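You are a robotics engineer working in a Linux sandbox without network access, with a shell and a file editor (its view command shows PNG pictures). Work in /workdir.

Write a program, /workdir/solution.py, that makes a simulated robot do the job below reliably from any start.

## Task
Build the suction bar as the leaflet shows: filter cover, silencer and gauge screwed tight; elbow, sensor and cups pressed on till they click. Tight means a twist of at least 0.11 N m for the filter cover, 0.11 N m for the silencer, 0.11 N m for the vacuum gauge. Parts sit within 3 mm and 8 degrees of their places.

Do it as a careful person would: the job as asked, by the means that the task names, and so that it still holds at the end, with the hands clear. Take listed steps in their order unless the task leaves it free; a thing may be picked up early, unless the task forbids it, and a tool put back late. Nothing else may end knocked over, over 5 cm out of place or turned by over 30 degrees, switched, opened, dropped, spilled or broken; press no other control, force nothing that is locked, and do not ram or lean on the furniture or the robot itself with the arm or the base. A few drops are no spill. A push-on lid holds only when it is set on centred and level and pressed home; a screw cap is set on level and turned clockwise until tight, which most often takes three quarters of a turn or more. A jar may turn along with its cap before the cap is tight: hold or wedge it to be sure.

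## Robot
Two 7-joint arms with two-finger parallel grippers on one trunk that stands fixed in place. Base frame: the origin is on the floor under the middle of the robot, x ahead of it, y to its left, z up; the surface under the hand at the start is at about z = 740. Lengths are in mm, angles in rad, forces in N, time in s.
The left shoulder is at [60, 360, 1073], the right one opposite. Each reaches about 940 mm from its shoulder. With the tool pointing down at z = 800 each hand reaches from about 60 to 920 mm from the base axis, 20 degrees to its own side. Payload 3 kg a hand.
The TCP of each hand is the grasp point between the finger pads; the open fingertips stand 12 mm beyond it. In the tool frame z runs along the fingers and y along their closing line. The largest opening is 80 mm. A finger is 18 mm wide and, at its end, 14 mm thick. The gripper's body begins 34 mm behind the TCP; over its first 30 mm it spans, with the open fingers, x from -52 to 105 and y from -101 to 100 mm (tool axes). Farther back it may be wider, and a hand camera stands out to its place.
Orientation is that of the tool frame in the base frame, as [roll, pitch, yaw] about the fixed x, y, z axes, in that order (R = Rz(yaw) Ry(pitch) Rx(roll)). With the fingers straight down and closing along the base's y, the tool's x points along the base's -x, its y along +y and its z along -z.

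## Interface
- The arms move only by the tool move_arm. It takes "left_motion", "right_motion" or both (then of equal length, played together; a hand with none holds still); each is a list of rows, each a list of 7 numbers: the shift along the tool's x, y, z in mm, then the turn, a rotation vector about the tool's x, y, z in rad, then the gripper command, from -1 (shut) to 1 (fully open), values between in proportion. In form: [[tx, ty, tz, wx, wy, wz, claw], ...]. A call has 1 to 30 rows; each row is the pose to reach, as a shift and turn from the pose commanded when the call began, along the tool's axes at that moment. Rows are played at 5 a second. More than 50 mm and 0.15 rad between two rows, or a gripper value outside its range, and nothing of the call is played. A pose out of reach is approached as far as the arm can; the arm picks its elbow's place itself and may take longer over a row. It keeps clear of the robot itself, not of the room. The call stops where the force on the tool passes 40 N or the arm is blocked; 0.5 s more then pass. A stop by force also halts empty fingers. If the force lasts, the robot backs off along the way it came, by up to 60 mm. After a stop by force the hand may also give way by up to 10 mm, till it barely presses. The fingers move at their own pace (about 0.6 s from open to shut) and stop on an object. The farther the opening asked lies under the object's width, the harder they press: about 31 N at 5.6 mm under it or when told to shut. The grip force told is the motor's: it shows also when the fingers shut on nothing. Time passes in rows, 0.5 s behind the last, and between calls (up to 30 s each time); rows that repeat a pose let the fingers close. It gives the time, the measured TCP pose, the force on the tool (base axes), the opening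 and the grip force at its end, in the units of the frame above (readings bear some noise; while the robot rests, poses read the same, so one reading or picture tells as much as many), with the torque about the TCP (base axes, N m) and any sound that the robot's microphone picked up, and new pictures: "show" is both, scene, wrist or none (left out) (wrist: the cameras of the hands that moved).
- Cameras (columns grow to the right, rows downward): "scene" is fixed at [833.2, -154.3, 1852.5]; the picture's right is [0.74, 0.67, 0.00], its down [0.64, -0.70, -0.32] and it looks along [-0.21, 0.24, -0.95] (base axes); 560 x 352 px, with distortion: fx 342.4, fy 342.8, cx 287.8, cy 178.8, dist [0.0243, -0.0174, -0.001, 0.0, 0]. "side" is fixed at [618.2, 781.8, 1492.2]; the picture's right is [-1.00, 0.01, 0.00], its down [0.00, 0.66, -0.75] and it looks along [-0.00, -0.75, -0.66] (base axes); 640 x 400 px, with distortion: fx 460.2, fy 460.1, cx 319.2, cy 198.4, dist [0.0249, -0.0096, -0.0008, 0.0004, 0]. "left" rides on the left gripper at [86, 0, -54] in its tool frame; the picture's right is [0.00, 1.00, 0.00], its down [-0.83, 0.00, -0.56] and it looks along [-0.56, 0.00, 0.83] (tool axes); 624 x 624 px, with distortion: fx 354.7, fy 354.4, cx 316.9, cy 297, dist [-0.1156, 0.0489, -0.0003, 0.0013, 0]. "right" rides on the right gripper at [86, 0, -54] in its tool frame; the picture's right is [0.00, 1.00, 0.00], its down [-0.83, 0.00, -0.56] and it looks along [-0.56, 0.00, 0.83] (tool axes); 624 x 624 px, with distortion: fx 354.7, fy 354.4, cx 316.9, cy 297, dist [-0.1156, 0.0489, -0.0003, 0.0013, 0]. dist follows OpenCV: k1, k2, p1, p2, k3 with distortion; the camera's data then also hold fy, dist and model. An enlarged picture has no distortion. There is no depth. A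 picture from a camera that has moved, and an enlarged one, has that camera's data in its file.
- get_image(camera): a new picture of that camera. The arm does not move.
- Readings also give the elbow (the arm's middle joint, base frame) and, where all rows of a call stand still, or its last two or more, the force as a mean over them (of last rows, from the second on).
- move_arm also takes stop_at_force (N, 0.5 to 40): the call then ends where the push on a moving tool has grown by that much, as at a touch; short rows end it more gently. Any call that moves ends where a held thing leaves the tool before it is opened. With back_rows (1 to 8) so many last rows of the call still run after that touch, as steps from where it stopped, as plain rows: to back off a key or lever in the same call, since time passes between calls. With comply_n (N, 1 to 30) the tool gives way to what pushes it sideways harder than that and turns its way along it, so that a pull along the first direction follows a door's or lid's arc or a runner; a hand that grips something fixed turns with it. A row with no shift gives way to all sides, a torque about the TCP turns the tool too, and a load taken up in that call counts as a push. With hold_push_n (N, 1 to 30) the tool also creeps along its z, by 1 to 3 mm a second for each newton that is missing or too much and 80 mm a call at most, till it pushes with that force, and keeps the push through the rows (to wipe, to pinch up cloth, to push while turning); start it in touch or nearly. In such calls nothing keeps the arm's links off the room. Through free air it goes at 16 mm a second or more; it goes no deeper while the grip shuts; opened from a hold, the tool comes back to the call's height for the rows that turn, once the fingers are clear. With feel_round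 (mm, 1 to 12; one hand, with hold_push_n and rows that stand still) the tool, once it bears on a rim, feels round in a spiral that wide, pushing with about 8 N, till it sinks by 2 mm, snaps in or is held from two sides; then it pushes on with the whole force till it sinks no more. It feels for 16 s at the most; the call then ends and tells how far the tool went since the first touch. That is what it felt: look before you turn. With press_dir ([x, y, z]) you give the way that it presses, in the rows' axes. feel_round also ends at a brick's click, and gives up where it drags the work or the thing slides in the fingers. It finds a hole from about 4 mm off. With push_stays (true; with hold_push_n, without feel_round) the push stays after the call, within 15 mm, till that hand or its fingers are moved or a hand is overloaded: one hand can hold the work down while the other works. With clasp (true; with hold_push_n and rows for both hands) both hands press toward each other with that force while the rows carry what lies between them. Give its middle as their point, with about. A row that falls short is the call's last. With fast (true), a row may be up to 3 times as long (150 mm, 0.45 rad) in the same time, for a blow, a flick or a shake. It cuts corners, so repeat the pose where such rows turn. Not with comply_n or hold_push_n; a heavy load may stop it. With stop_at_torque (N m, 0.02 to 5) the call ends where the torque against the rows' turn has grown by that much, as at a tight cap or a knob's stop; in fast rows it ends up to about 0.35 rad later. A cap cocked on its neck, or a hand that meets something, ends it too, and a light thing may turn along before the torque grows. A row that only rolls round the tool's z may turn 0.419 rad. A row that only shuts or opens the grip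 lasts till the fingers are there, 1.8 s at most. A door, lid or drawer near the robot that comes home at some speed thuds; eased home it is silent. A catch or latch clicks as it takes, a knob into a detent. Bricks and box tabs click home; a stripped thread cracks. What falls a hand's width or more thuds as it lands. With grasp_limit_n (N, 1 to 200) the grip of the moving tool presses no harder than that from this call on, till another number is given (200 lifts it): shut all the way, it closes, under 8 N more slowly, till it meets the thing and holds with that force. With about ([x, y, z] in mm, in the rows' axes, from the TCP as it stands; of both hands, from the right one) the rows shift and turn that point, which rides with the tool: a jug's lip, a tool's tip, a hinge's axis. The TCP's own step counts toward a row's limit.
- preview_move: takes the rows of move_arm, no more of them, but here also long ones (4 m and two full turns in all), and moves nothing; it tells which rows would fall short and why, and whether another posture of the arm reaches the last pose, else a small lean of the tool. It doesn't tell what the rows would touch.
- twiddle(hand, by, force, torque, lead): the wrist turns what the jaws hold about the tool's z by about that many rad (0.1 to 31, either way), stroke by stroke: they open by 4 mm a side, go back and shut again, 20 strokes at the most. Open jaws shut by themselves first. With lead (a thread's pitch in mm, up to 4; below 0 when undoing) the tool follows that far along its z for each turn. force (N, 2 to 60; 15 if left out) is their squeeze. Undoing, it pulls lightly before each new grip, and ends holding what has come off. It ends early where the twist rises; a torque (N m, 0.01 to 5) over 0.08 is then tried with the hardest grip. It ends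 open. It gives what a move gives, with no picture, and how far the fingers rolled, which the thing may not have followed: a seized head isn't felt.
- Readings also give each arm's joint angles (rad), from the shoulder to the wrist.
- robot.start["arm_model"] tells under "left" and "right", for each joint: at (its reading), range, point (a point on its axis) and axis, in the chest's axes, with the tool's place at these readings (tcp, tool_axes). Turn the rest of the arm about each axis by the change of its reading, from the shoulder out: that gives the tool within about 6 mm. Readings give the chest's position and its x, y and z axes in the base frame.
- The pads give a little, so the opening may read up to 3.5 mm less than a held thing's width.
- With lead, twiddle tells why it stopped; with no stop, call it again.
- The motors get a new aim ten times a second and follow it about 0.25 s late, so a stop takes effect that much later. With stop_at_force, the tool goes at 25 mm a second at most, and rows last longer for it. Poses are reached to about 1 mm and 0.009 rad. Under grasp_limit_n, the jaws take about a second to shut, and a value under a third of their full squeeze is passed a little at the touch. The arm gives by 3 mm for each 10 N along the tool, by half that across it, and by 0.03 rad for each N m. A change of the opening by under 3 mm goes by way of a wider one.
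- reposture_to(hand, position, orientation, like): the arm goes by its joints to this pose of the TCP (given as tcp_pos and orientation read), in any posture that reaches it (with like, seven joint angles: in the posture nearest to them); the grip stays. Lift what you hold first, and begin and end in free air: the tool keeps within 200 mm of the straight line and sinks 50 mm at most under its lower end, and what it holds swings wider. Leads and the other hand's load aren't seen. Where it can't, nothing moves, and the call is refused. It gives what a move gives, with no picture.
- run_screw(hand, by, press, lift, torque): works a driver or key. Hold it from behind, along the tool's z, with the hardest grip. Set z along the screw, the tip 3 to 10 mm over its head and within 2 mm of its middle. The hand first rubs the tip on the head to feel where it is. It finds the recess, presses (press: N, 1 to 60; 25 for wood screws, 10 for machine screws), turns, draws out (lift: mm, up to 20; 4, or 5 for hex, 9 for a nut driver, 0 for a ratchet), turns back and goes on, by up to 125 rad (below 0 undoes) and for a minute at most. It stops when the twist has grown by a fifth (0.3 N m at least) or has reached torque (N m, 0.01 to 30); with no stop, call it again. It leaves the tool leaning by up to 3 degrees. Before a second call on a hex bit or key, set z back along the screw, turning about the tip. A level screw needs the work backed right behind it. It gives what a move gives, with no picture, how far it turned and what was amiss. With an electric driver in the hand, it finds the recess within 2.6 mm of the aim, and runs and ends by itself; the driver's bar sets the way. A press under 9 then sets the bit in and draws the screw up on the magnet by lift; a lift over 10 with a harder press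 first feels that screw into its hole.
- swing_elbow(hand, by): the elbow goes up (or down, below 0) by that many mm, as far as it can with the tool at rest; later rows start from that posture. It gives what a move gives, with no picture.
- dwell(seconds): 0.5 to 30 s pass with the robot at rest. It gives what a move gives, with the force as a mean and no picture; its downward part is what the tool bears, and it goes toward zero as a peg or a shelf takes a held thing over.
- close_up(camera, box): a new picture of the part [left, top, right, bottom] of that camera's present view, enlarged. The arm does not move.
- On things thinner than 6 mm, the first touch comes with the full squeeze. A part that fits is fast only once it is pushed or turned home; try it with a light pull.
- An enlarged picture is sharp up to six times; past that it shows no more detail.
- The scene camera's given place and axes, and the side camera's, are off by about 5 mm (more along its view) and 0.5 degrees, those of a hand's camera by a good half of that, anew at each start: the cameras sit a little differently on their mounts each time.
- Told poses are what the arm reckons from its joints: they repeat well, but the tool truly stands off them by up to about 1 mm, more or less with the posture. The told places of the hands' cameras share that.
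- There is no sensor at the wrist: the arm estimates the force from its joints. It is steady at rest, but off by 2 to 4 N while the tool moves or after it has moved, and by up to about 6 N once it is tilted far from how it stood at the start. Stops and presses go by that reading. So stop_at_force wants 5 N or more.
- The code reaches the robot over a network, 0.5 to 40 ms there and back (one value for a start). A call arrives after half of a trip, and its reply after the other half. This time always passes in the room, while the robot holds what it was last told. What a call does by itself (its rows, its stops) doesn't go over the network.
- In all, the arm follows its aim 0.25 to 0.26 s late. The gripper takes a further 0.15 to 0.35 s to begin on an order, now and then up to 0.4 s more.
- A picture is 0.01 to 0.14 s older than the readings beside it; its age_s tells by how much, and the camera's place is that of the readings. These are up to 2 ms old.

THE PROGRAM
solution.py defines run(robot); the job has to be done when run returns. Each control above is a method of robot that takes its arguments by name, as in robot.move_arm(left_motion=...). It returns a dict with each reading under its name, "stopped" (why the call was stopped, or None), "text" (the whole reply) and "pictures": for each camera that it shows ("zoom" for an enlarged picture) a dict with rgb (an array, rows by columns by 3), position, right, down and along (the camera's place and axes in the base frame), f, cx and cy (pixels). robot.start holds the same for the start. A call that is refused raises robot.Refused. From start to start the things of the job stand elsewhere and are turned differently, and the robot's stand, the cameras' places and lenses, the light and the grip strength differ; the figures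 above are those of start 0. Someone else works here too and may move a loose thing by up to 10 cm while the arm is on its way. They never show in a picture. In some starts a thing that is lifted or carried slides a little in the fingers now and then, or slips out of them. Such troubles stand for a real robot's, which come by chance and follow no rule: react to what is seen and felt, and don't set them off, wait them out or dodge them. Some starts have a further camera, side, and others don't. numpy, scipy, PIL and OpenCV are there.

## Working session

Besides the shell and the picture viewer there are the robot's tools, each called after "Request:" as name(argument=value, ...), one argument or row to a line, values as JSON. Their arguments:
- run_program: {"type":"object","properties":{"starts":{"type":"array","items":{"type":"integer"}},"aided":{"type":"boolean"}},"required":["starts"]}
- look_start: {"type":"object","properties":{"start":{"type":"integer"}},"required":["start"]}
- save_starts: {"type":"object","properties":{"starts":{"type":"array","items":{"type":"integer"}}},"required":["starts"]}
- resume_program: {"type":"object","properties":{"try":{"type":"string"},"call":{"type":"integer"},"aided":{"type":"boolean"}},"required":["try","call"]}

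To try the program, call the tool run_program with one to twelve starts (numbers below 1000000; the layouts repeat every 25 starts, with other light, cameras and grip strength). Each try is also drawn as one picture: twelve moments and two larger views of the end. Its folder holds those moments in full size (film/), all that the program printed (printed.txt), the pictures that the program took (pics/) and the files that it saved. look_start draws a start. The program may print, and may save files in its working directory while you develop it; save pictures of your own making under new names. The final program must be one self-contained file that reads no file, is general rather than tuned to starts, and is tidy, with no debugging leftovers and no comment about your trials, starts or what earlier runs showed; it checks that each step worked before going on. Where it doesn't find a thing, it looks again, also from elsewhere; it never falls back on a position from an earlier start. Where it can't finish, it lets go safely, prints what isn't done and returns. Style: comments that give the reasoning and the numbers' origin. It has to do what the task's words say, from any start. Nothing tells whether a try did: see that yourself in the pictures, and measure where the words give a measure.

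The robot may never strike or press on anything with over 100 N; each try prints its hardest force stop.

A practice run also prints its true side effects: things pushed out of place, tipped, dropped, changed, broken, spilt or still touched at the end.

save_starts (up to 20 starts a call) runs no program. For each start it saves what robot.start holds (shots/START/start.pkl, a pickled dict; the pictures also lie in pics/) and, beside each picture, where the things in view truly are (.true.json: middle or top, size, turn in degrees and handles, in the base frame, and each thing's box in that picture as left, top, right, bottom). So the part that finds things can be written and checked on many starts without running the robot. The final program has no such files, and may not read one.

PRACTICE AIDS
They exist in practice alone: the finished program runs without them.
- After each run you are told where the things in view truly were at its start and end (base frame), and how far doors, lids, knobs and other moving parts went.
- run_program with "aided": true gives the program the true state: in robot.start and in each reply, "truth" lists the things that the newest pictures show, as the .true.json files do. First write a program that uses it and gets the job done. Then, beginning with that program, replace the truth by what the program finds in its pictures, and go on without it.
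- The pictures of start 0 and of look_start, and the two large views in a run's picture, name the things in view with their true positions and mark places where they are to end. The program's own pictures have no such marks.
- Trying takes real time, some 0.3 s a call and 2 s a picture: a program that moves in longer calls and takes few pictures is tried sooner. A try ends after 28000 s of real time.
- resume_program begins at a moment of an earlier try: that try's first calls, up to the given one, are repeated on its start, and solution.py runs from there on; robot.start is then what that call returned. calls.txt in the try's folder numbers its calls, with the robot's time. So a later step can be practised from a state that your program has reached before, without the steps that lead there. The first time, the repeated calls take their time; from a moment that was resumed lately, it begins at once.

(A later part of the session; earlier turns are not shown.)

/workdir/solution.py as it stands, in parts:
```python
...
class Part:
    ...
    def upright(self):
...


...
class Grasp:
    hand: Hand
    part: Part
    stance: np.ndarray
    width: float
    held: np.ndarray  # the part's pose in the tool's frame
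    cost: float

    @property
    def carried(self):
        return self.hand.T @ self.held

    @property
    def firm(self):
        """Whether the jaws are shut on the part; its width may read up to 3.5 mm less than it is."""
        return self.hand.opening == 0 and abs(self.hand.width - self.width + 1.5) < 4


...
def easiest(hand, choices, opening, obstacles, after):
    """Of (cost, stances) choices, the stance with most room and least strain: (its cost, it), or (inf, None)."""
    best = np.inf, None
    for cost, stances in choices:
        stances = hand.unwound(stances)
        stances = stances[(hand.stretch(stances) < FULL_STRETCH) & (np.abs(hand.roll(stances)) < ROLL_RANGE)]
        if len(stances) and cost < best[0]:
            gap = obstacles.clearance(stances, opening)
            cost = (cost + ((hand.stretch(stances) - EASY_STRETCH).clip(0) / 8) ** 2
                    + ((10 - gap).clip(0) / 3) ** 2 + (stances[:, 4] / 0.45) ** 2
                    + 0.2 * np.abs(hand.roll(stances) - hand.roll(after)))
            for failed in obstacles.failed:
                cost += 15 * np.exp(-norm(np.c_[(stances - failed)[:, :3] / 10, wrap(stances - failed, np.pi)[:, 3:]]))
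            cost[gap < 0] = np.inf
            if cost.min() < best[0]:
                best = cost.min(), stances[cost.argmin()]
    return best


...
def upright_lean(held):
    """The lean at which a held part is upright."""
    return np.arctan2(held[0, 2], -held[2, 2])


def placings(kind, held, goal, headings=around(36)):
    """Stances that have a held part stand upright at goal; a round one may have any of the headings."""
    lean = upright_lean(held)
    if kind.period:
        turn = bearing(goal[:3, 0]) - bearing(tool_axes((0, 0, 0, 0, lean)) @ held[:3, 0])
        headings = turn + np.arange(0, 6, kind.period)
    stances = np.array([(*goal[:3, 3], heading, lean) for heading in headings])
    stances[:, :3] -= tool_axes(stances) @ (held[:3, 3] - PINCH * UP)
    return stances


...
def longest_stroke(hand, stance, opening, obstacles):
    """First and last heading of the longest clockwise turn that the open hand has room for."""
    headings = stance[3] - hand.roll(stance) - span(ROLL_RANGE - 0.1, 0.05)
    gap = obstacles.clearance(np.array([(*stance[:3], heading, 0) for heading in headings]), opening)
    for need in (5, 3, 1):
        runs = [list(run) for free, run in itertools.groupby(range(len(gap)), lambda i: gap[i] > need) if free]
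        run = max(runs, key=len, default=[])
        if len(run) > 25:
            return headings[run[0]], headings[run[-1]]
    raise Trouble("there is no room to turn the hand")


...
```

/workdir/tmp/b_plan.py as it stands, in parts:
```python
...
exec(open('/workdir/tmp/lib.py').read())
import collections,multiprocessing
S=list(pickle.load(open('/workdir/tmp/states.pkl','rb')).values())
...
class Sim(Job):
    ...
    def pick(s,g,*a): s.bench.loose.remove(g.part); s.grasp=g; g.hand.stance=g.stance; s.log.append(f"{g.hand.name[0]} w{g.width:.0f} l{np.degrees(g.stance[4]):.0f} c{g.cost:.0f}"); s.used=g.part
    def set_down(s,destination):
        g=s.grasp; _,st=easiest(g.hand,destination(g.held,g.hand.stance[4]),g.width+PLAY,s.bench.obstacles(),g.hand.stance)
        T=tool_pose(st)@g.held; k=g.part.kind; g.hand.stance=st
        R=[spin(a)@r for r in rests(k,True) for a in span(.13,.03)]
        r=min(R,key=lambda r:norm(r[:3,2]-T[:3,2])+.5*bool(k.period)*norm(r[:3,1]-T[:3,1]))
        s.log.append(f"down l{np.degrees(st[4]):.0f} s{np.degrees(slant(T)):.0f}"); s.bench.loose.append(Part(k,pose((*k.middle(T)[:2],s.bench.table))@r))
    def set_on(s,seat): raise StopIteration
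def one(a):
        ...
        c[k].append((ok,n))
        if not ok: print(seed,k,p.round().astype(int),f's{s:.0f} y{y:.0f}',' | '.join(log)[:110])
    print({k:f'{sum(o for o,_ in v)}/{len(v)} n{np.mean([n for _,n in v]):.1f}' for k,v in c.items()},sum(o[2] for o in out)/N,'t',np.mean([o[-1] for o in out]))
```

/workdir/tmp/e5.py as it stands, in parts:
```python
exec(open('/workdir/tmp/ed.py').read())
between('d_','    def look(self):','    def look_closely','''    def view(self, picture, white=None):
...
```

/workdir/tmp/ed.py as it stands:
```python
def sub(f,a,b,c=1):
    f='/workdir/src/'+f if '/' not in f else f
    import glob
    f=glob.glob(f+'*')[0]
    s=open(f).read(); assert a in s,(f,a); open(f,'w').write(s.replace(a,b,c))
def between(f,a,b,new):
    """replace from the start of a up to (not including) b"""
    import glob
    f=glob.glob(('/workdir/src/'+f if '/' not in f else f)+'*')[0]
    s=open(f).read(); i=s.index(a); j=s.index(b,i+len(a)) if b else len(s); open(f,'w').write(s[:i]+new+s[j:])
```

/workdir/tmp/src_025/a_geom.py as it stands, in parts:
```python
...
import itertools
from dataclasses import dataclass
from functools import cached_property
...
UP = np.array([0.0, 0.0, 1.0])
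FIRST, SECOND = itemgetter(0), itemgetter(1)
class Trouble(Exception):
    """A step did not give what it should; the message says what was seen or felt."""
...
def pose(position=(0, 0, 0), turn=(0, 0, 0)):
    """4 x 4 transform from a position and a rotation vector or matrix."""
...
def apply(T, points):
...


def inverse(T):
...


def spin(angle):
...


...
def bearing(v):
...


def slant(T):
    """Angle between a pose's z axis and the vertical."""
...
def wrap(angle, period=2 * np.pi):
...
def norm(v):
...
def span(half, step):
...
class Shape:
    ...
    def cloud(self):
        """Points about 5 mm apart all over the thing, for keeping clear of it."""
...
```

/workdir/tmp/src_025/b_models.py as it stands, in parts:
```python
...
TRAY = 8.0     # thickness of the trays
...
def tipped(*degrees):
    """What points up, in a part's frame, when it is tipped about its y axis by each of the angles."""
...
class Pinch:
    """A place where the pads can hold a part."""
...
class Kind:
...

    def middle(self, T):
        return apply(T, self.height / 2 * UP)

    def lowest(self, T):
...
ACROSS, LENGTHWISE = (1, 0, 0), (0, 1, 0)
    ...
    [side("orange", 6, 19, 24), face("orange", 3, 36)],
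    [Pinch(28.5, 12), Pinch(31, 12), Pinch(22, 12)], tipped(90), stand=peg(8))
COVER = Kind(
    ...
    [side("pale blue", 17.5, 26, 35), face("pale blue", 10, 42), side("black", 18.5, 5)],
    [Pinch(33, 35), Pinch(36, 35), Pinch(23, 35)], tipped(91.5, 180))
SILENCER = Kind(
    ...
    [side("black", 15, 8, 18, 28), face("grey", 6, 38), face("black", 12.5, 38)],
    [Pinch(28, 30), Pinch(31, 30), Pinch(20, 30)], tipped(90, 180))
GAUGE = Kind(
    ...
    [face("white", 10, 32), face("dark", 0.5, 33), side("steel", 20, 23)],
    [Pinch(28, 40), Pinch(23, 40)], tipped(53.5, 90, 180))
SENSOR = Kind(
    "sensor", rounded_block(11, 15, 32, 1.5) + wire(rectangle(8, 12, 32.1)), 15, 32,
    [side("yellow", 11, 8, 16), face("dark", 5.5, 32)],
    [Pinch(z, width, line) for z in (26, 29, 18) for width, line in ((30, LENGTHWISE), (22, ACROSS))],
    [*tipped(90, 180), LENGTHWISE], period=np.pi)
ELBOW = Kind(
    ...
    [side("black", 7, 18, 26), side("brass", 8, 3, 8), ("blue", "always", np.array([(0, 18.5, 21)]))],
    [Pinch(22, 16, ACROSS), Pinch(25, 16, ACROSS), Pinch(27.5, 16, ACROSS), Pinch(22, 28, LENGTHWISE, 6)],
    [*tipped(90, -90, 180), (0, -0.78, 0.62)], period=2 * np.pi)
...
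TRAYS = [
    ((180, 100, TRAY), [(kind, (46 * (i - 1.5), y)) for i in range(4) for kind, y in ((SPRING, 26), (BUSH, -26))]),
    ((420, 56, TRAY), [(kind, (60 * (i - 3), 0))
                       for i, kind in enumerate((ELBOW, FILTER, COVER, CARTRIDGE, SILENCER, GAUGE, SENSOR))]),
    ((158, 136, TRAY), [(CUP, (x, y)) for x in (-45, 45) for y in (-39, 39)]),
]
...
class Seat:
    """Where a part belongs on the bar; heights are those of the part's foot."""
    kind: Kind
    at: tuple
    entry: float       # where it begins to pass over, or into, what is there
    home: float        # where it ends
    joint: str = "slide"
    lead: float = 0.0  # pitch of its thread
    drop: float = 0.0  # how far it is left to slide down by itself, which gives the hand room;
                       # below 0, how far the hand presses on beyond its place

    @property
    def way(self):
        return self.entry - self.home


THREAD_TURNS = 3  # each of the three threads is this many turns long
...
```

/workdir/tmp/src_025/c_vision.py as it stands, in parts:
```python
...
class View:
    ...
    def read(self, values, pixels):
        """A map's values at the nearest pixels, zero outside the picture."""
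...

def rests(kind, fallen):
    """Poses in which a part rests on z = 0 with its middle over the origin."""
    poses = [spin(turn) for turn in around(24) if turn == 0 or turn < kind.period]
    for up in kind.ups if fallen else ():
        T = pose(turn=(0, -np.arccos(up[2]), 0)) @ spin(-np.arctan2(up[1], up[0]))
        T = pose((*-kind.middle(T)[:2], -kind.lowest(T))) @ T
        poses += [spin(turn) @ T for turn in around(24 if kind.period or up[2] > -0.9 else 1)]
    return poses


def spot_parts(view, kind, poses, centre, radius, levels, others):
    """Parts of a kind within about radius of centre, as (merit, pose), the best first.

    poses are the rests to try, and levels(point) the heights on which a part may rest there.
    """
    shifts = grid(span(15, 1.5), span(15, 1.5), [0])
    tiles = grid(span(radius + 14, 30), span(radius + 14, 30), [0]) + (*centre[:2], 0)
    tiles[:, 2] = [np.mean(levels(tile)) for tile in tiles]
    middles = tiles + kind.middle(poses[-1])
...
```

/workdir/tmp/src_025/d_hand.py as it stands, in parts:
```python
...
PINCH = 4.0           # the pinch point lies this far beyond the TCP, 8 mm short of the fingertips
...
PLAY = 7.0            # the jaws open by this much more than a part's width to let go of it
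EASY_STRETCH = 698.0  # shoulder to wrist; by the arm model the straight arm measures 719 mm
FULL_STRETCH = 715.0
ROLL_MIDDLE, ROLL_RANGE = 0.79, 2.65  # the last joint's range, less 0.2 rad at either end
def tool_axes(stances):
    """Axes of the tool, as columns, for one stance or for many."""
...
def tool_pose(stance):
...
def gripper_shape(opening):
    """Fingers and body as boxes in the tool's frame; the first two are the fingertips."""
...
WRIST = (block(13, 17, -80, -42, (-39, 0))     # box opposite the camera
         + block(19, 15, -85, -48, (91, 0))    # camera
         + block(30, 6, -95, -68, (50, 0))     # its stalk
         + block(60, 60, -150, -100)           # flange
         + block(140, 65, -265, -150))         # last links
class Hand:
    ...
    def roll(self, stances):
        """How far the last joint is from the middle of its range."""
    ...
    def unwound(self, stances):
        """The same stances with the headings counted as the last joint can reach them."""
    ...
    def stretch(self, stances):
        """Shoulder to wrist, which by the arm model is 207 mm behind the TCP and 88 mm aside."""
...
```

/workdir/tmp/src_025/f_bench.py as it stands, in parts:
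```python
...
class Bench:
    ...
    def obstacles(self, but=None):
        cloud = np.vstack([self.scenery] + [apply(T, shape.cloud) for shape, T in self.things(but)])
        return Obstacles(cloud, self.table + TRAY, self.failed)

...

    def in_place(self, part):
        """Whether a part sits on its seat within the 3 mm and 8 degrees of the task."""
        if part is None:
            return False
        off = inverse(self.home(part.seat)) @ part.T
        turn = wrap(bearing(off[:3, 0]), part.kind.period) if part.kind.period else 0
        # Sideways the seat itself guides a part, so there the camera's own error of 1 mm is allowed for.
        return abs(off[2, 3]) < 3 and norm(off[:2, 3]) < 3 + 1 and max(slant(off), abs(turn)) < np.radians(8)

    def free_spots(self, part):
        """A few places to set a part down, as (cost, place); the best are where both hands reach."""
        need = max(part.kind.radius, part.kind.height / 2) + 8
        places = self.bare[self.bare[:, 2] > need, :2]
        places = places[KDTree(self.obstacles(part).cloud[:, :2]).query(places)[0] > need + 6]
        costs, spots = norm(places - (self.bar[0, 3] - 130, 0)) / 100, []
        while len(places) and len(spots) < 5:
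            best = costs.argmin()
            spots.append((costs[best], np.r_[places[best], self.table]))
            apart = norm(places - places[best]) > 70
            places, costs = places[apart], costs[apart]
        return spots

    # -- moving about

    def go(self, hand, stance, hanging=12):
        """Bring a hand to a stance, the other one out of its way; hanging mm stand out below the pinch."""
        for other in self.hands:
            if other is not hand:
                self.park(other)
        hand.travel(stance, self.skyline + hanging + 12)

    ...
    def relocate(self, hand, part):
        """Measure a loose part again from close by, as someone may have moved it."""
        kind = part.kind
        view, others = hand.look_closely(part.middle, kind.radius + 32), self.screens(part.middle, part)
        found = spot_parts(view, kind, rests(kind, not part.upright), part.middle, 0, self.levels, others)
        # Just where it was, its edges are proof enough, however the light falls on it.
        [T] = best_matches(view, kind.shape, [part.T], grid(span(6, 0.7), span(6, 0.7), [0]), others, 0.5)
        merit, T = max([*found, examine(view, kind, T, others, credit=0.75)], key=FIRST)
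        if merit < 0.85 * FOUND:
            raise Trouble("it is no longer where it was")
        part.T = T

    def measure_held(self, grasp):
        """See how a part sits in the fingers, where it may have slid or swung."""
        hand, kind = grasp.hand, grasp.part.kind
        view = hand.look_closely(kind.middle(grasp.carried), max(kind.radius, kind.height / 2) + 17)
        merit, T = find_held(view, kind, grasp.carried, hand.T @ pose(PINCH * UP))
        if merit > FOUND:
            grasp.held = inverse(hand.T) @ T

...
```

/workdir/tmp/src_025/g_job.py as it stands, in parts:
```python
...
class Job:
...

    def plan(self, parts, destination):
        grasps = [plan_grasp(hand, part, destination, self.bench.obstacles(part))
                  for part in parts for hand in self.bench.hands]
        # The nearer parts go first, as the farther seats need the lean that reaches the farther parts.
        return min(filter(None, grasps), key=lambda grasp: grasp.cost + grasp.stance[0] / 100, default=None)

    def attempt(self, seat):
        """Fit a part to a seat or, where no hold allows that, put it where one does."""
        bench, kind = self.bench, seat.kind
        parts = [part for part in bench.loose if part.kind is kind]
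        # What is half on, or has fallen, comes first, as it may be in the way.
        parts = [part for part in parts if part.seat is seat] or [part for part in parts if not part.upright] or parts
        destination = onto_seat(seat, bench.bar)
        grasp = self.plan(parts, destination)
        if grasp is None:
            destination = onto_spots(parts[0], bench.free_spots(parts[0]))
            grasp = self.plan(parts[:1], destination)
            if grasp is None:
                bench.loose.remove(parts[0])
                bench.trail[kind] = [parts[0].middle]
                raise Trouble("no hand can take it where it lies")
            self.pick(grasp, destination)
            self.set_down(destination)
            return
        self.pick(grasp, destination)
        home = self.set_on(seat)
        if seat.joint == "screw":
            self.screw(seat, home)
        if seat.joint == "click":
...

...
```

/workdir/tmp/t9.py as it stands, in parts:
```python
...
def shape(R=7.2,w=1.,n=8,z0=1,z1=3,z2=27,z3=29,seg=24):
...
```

```bash
cd /workdir && cat > src/e_plan.py <<'E'
# ------------------------------------------------------------------ planning

LEANS = np.radians([0, 6, 12, 18, 24, 30, 36, 42, 48, 54, -8, -16, -22, -26, -30, -35])
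APPROACH = 14.0  # where there is room, the jaws come down open by this much more than a part's width


@dataclass(eq=False)
class Part:
    kind: Kind
    T: np.ndarray      # its pose as last seen
    seat: Seat = None  # the seat that it is on, fast or not

    @property
    def middle(self):
        return self.kind.middle(self.T)

    @property
    def upset(self):
        """0 on its foot, 1 on its side, 2 on its head; a hand can tip it by one such step at a time."""
        return int(slant(self.T) > 0.1) + int(slant(self.T) > 2.3)


@dataclass
class Grasp:
    hand: Hand
    part: Part
    cost: float
    stances: np.ndarray  # all that hold the part alike; the one to take comes first
    held: np.ndarray     # the part's pose in the tool's frame
    width: float
    square: bool         # whether the pads meet the part squarely; if not, it turns as they close
    opening: float = 0.0

    @property
    def stance(self):
        return self.stances[0]

    @property
    def carried(self):
        return self.hand.T @ self.held

    @property
    def firm(self):
        """Whether the jaws are shut on the part; its width may read up to 3.5 mm less than it is."""
        return self.hand.opening == 0 and (self.width - 5.5 if self.square else 2) < self.hand.width < self.width + 2.5


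@dataclass
class Obstacles:
    """What the hand has to keep clear of: points on the things, a level, and stances that have failed."""
    cloud: np.ndarray
    floor: float
    failed: list = ()

    def around(self, part):
        """The same for a hand that comes straight down to a part, and stays over what that lies on."""
        level, near = part.kind.lowest(part.T), self.cloud[norm(self.cloud[:, :2] - part.middle[:2]) < 130]
        swept = np.vstack([self.cloud] + [near - depth * UP for depth in range(12, 60, 12)])
        swept = swept[swept[:, 2] > level + 3]
        _, distinct = np.unique(np.round(swept / 2) @ (1e6, 1e3, 1), return_index=True)
        return Obstacles(swept[distinct], max(self.floor, level), self.failed)

    def clearance(self, stances, opening):
        """The narrowest gap, up to 50 mm, that the hand leaves in each of the stances."""
        axes, pinches, gap = tool_axes(stances), stances[:, :3], np.full(len(stances), 50.0)
        for low, high in np.array((gripper_shape(opening) + WRIST).boxes, float):
            middles, half = pinches + axes @ ((low + high) / 2 - PINCH * UP), (high - low) / 2
            least, most = middles - np.abs(axes) @ half, middles + np.abs(axes) @ half
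            if high[2] < -30:  # only the fingers may go down to the floor's level
                gap = np.minimum(gap, least[:, 2] - self.floor)
            near, margin = self.cloud, gap.max()
            for i in (2, 1, 0):
                near = near[(near[:, i] > least[:, i].min() - margin) & (near[:, i] < most[:, i].max() + margin)]
            local = axes.transpose(0, 2, 1) @ (near.T - middles[:, :, None])
            gap = np.minimum(gap, (np.abs(local) - half[:, None]).max(1).min(1, initial=50))
            if gap.max() < 0:
                break
        return gap


def easiest(hand, choices, opening, obstacles, after):
    """Of (cost, stances) choices, the stance with most room and least strain: (its cost, it), or (inf, None)."""
    best = np.inf, None
    for cost, stances in choices:
        stances = hand.unwound(stances)
        stances = stances[(hand.stretch(stances) < FULL_STRETCH) & (np.abs(hand.roll(stances)) < ROLL_RANGE)]
        if len(stances) and cost < best[0]:
            gap = obstacles.clearance(stances, opening)
            cost = (cost + ((hand.stretch(stances) - EASY_STRETCH).clip(0) / 8) ** 2
                    + ((10 - gap).clip(0) / 3) ** 2 + (stances[:, 4] / 0.45) ** 2
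                    + 0.2 * np.abs(hand.roll(stances) - hand.roll(after)))
            for failed in obstacles.failed:
                cost += 15 * np.exp(-norm(np.c_[(stances - failed)[:, :3] / 10, wrap(stances - failed, np.pi)[:, 3:]]))
            cost[gap < 0] = np.inf
            if cost.min() < best[0]:
                best = cost.min(), stances[cost.argmin()]
    return best


def headroom(lean):
    """How high the pinch has to be for the corner of a fingertip, 8 mm on and 9 mm aside, to stay 1 mm up."""
    return 8 * np.cos(lean) + 9 * abs(np.sin(lean)) + 1


def square_pinches(kind, T):
    """Where the pads meet a part at T squarely: (cost, width, point, headings that all hold it alike)."""
    on_end = abs(T[2, 2]) > 0.97
    for rank, pinch in enumerate([*kind.pinches, Pinch(kind.height / 2, kind.height, UP)]):
        across = np.cross(T[:3, 2], UP) if pinch.line is None else T[:3, :3] @ pinch.line
        point = apply(T, pinch.height * UP) + pinch.middle * across
        if abs(across[2]) < 0.25 and (T[2, 2] < 0.97 or pinch.height >= kind.height / 2):
            families = [around(36)] if on_end and pinch.line is None else bearing(across) + [[-np.pi / 2], [np.pi / 2]]
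            for headings, aside in itertools.product(families, [0] if on_end else [0, -5, 5]):
                yield rank + abs(aside) / 2, pinch.width, point + aside * np.cross(across, UP), headings


def rough_pinches(kind, T):
    """The same for jaws that close on a part from any side, which serves to get it out of a tight place."""
    for heading in around(24):
        across = spin(heading)[:3, 1]
        reach = (apply(T, kind.shape.cloud) - kind.middle(T)) @ across
        yield 20, np.ptp(reach), kind.middle(T) + across * (reach.min() + reach.max()) / 2, [heading]


def grasps_of(hands, part, obstacles, rough=False):
    """The grasps of a part that the hands have the reach and the room for."""
    kind, obstacles, grasps = part.kind, obstacles.around(part), []
    ways = [(square_pinches, part.T)] + [(rough_pinches, part.T)] * rough
    if kind.reversible and part.upset:
        ways.append((square_pinches, part.T @ pose(kind.height * UP, (np.pi, 0, 0))))
    for pinches, T in ways:
        for (cost, width, point, headings), lean in itertools.product(pinches(kind, T), LEANS):
            rise = max(0, kind.lowest(T) + headroom(lean) - point[2])
            stances = np.array([(*point + rise * UP, heading, lean) for heading in headings])
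            held = inverse(tool_pose(stances[0])) @ T
            # The pads have to get down past the part's widest place, and the gripper's body has to clear it.
            if rise > headroom(lean) - 4.5 or apply(held, kind.shape.cloud)[:, 2].min() < -31:
                continue
            for hand in hands:
                for more, opening in ((0, width + APPROACH), (8, width + PLAY)):
                    total, stance = easiest(hand, [(cost + more, stances)], opening, obstacles, hand.stance)
                    if stance is not None:
                        grasps.append(Grasp(hand, part, total, stances, held, width, pinches is square_pinches, opening))
                        break
    return grasps


def best_grasp(grasps, destination, obstacles):
    """Of a part's grasps, the one that best suits both taking it and setting it down at a destination; or None."""
    best, limit = None, np.inf
    for grasp in sorted(grasps, key=lambda grasp: grasp.cost):
        if grasp.cost < limit:
            more, there = easiest(grasp.hand, destination(grasp), grasp.width + PLAY, obstacles, grasp.hand.stance)
            if grasp.cost + more < limit:
                best, limit = (grasp, there), grasp.cost + more
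    if best is None:
        return None
    grasp, there = best
    _, stance = easiest(grasp.hand, [(0, grasp.stances)], grasp.opening, obstacles.around(grasp.part), there)
    held = inverse(tool_pose(stance)) @ tool_pose(grasp.stance) @ grasp.held
    return replace(grasp, cost=limit, stances=stance[None], held=held)


def upright_lean(held):
    """The lean at which a held part is upright."""
    return np.arctan2(held[0, 2], -held[2, 2])


def placings(kind, held, goal, headings=around(36)):
    """Stances that have a held part stand upright at goal; a round one may have any of the headings."""
    lean = upright_lean(held)
    if kind.period:
        turn = bearing(goal[:3, 0]) - bearing(tool_axes((0, 0, 0, 0, lean)) @ held[:3, 0])
        headings = turn + np.arange(0, 6, kind.period)
    stances = np.array([(*goal[:3, 3], heading, lean) for heading in headings])
    stances[:, :3] -= tool_axes(stances) @ (held[:3, 3] - PINCH * UP)
    return stances


def onto_seat(seat, bar):
    """A destination: for a grasp, the (cost, stances) that put its part on a seat."""
    def choices(grasp):
        held, most = grasp.held, 0.07 if seat.joint == "screw" else 1.1  # a screw's axis has to be the tool's
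        if grasp.square and abs(held[1, 2]) < 0.2 and abs(upright_lean(held)) < most:
            yield 0, placings(seat.kind, held, bar @ pose((*seat.at, seat.home + seat.drop)))
    return choices


def onto_table(goal):
    """A destination: the table, with the part resting there about as the part goal does."""
    kind, leans = goal.kind, np.array(sorted(span(1.05, 0.03), key=abs))
    axes = tool_axes(np.outer(leans, (0, 0, 0, 0, 1)))
    level = 2 if goal.upset == 1 else 0  # an axis of the part that tells its heading
    headings = bearing(goal.T[:3, level]) + (span(0.2, 0.2) if kind.period or level else around(18))
    # Let go at up to 14 degrees, every part falls back on its foot; onto its side it falls from twice that.
    allowances = [(0, 0.02), (2, 0.12), (6, 0.24)] + [(12, 0.48)] * (goal.upset == 1)

    def choices(grasp):
        turns = axes @ grasp.held[:3, :3]
        if kind.period:
            tilts = np.arccos(np.clip(turns[:, 2] @ goal.T[2, :3], -1, 1))
        else:
            tilts = np.abs(np.arccos(np.clip(turns[:, 2, 2], -1, 1)) - slant(goal.T))
        for cost, allowed in allowances if grasp.square or goal.upset == grasp.part.upset else ():
            for i in np.flatnonzero(tilts < allowed)[:1]:
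                stances = np.array([(0, 0, 0, heading - bearing(turns[i, :, level]), leans[i]) for heading in headings])
                height = -kind.lowest(tool_pose(stances[0]) @ grasp.held)
                stances[:, :3] = goal.middle - tool_axes(stances) @ (kind.middle(grasp.held) - PINCH * UP)
                stances[:, 2] = kind.lowest(goal.T) + max(height, headroom(leans[i]))
                if height > headroom(leans[i]) - 3:
                    yield cost, stances
    return choices


def longest_stroke(hand, stance, opening, obstacles):
    """First and last heading of the longest clockwise turn that the open hand has room for."""
    headings = stance[3] - hand.roll(stance) - span(ROLL_RANGE - 0.1, 0.05)
    gap = obstacles.clearance(np.array([(*stance[:3], heading, 0) for heading in headings]), opening)
    for need in (5, 3, 1):
        runs = [list(run) for free, run in itertools.groupby(range(len(gap)), lambda i: gap[i] > need) if free]
        run = max(runs, key=len, default=[])
        if len(run) > 25:
            return headings[run[0]], headings[run[-1]]
    raise Trouble("there is no room to turn the hand")
E
cat > tmp/e1.py <<'E'
exec(open('/workdir/tmp/ed.py').read())
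sub('a_','from dataclasses import dataclass','from dataclasses import dataclass, replace')
sub('b_','[Pinch(28.5, 12), Pinch(31, 12), Pinch(22, 12)], tipped(90), stand','[Pinch(28.5, 12), Pinch(31, 12), Pinch(22, 12)], tipped(90), reversible=True, stand')
sub('b_','Pinch(23, 35)]','Pinch(23, 35), Pinch(7, 37)]')
sub('b_','Pinch(20, 30)]','Pinch(20, 30), Pinch(8, 30)]')
sub('b_','Pinch(23, 40)]','Pinch(23, 40), Pinch(5, 18)]')
sub('b_','for z in (26, 29, 18)','for z in (26, 29, 18, 7)')
sub('b_','Pinch(22, 28, LENGTHWISE, 6)]','Pinch(22, 28, LENGTHWISE, 6), Pinch(5, 16)]')
sub('f_','''        return Obstacles(cloud, self.table + TRAY, self.failed)''','''        return Obstacles(cloud, self.table + (2 if len(self.trays) == len(TRAYS) else TRAY), self.failed)''')
between('f_','    def free_spots(','    # -- moving about','''    def berths(self, part):
        """The part as it could rest on some free spots: least upset first, then where both hands have most room."""
        kind, berths = part.kind, []
        places = self.bare[:, :2]
        room = np.minimum(self.bare[:, 2], KDTree(self.obstacles(part).cloud[:, :2]).query(places)[0] - 6)
        costs = norm(places - (self.bar[0, 3] - 180, 0)) / 100 + (40 - room).clip(0) / 20
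        costs[room < kind.extent + 8] = np.inf
        for _ in range(6):
            if costs.min(initial=np.inf) < np.inf:
                spot = places[costs.argmin()]
                for rest in rests(kind, fallen=True, count=8):
                    goal = Part(kind, pose((*spot, self.table)) @ rest)
                    # A part is stood up most easily if its top points to the robot.
                    berths.append(((goal.upset, costs.min() + 2 * rest[0, 2]), goal))
                costs[norm(places - spot) < 70] = np.inf
        return [goal for _, goal in sorted(berths, key=FIRST)]

''')
sub('f_','rests(kind, not part.upright)','rests(kind, part.upset)')
sub('f_','max(kind.radius, kind.height / 2) + 17','kind.extent + 17')
sub('b_','''    def middle(self, T):''','''    @property
    def extent(self):
        return max(self.radius, self.height / 2)

    def middle(self, T):''')
between('c_','def rests(','def spot_parts(','''def rests(kind, fallen, count=24):
    """Poses in which a part rests on z = 0 with its middle over the origin, in count headings where those matter."""
    poses = [spin(turn) for turn in around(count) if turn == 0 or turn < kind.period]
    for up in kind.ups if fallen else ():
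        T = pose(turn=(0, -np.arccos(up[2]), 0)) @ spin(-np.arctan2(up[1], up[0]))
        T = pose((*-kind.middle(T)[:2], -kind.lowest(T))) @ T
        poses += [spin(turn) @ T for turn in around(count if kind.period or up[2] > -0.9 else 1)]
    return poses


''')
sub('b_','[*tipped(90, 180), LENGTHWISE]','[*tipped(90, -90, 180), (0, 1, 0), (0, -1, 0)]')
between('g_','    def plan(','        self.pick(grasp, destination)\n        home','''    def plan(self, part, destination, hands):
        obstacles = self.bench.obstacles(part)
        return best_grasp(grasps_of(hands, part, obstacles), destination, obstacles)

    def plan_detour(self, part, seat):
        """A grasp and a berth for a part, such that from there it can go to its seat or be tipped up further."""
        bench = self.bench
        obstacles, berths = bench.obstacles(part), [berth for berth in bench.berths(part) if berth.upset <= part.upset]
        grasps = grasps_of(bench.hands, part, obstacles, rough=True)
        for berth in berths:
            grasp = best_grasp(grasps, onto_table(berth), obstacles)
            if grasp:
                onward = grasps_of(bench.hands, berth, obstacles)
                better = [onto_table(other) for other in berths if other.upset < berth.upset]
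                if any(best_grasp(onward, to, obstacles) for to in [onto_seat(seat, bench.bar), *better]):
                    return grasp, berth
        bench.lose(part)
        raise Trouble("no hand can take it where it lies")

    def attempt(self, seat):
        """Fit a part to a seat or, where no hold allows that, put it where one does."""
        bench, destination = self.bench, onto_seat(seat, self.bench.bar)
        parts = [part for part in bench.loose if part.kind is seat.kind]
        # What is half on, or has fallen, comes first, as it may be in the way.
        parts = [part for part in parts if part.seat is seat] or [part for part in parts if part.upset] or parts
        # The nearer parts go first, as the farther seats need the lean that reaches the farther parts.
        grasp = min(filter(None, (self.plan(part, destination, bench.hands) for part in parts)),
                    key=lambda grasp: grasp.cost + grasp.stance[0] / 100, default=None)
        if grasp is None:
            grasp, berth = self.plan_detour(parts[0], seat)
            self.pick(grasp, onto_table(berth))
            self.set_down(berth)
            return
''')
sub('f_','''    def in_place(''','''    def lose(self, part):
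        """Take a loose part off the list, so that it is looked for anew."""
        self.loose.remove(part)
        self.trail[part.kind] = [part.middle]

    def in_place(''')
between('/workdir/tmp/b_plan.py','    def set_down','    def set_on','''    def set_down(s,berth):
        g=s.grasp; _,st=easiest(g.hand,onto_table(berth)(g),g.width+PLAY,s.bench.obstacles(),g.hand.stance)
        T=tool_pose(st)@g.held; k=g.part.kind; g.hand.stance=st
        R=[spin(a)@r for r in rests(k,True) for a in span(.13,.03)]
        r=min(R,key=lambda r:norm(r[:3,2]-T[:3,2])+.5*bool(k.period)*min(norm(r[:3,1]-T[:3,1]),norm(r[:3,1]+T[:3,1]) if k is SENSOR else 9))
        s.log.append(f"down {st[:2].round().astype(int)} l{np.degrees(st[4]):.0f} s{np.degrees(slant(T)):.0f}"); s.bench.loose.append(Part(k,pose((*k.middle(T)[:2],s.bench.table))@r))
''')
sub('/workdir/tmp/b_plan.py',"        if not ok: print","        if not ok or t>40 or os.environ.get('V'): print")
sub('/workdir/tmp/b_plan.py',"' | '.join(log)[:110])","ok,int(t),' | '.join(log)[:130])")
sub('/workdir/tmp/b_plan.py',"import collections","import os,collections")
E
python tmp/e1.py && time OMP_NUM_THREADS=1 python tmp/b_plan.py 120
```

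```text
18 bush [857 -78 779] s90 y-162 False 0 no hand can take it where it lies
30 bush [876 153 749] s90 y133 False 0 no hand can take it where it lies
64 cup [804   8 787] s66 y128 False 0 no hand can take it where it lies
98 cup [886  95 757] s0 y0 False 0 no hand can take it where it lies
100 cup [881 -44 756] s66 y47 False 0 no hand can take it where it lies
80 sensor [831 -52 780] s90 y44 False 0 no hand can take it where it lies
{'bush': '24/26 n0.3', 'cartridge': '7/7 n0.3', 'cover': '8/8 n1.1', 'cup': '28/31 n0.4', 'elbow': '5/5 n1.0', 'filter': '2/2 n0.5', 'gauge': '6/6 n1.5', 'sensor': '10/11 n0.3', 'silencer': '7/7 n1.3', 'spring': '17/17 n0.3'} 0.95 t 3.8344828565915425
real	3m54.041s
user	7m37.490s
sys	0m2.658s
```

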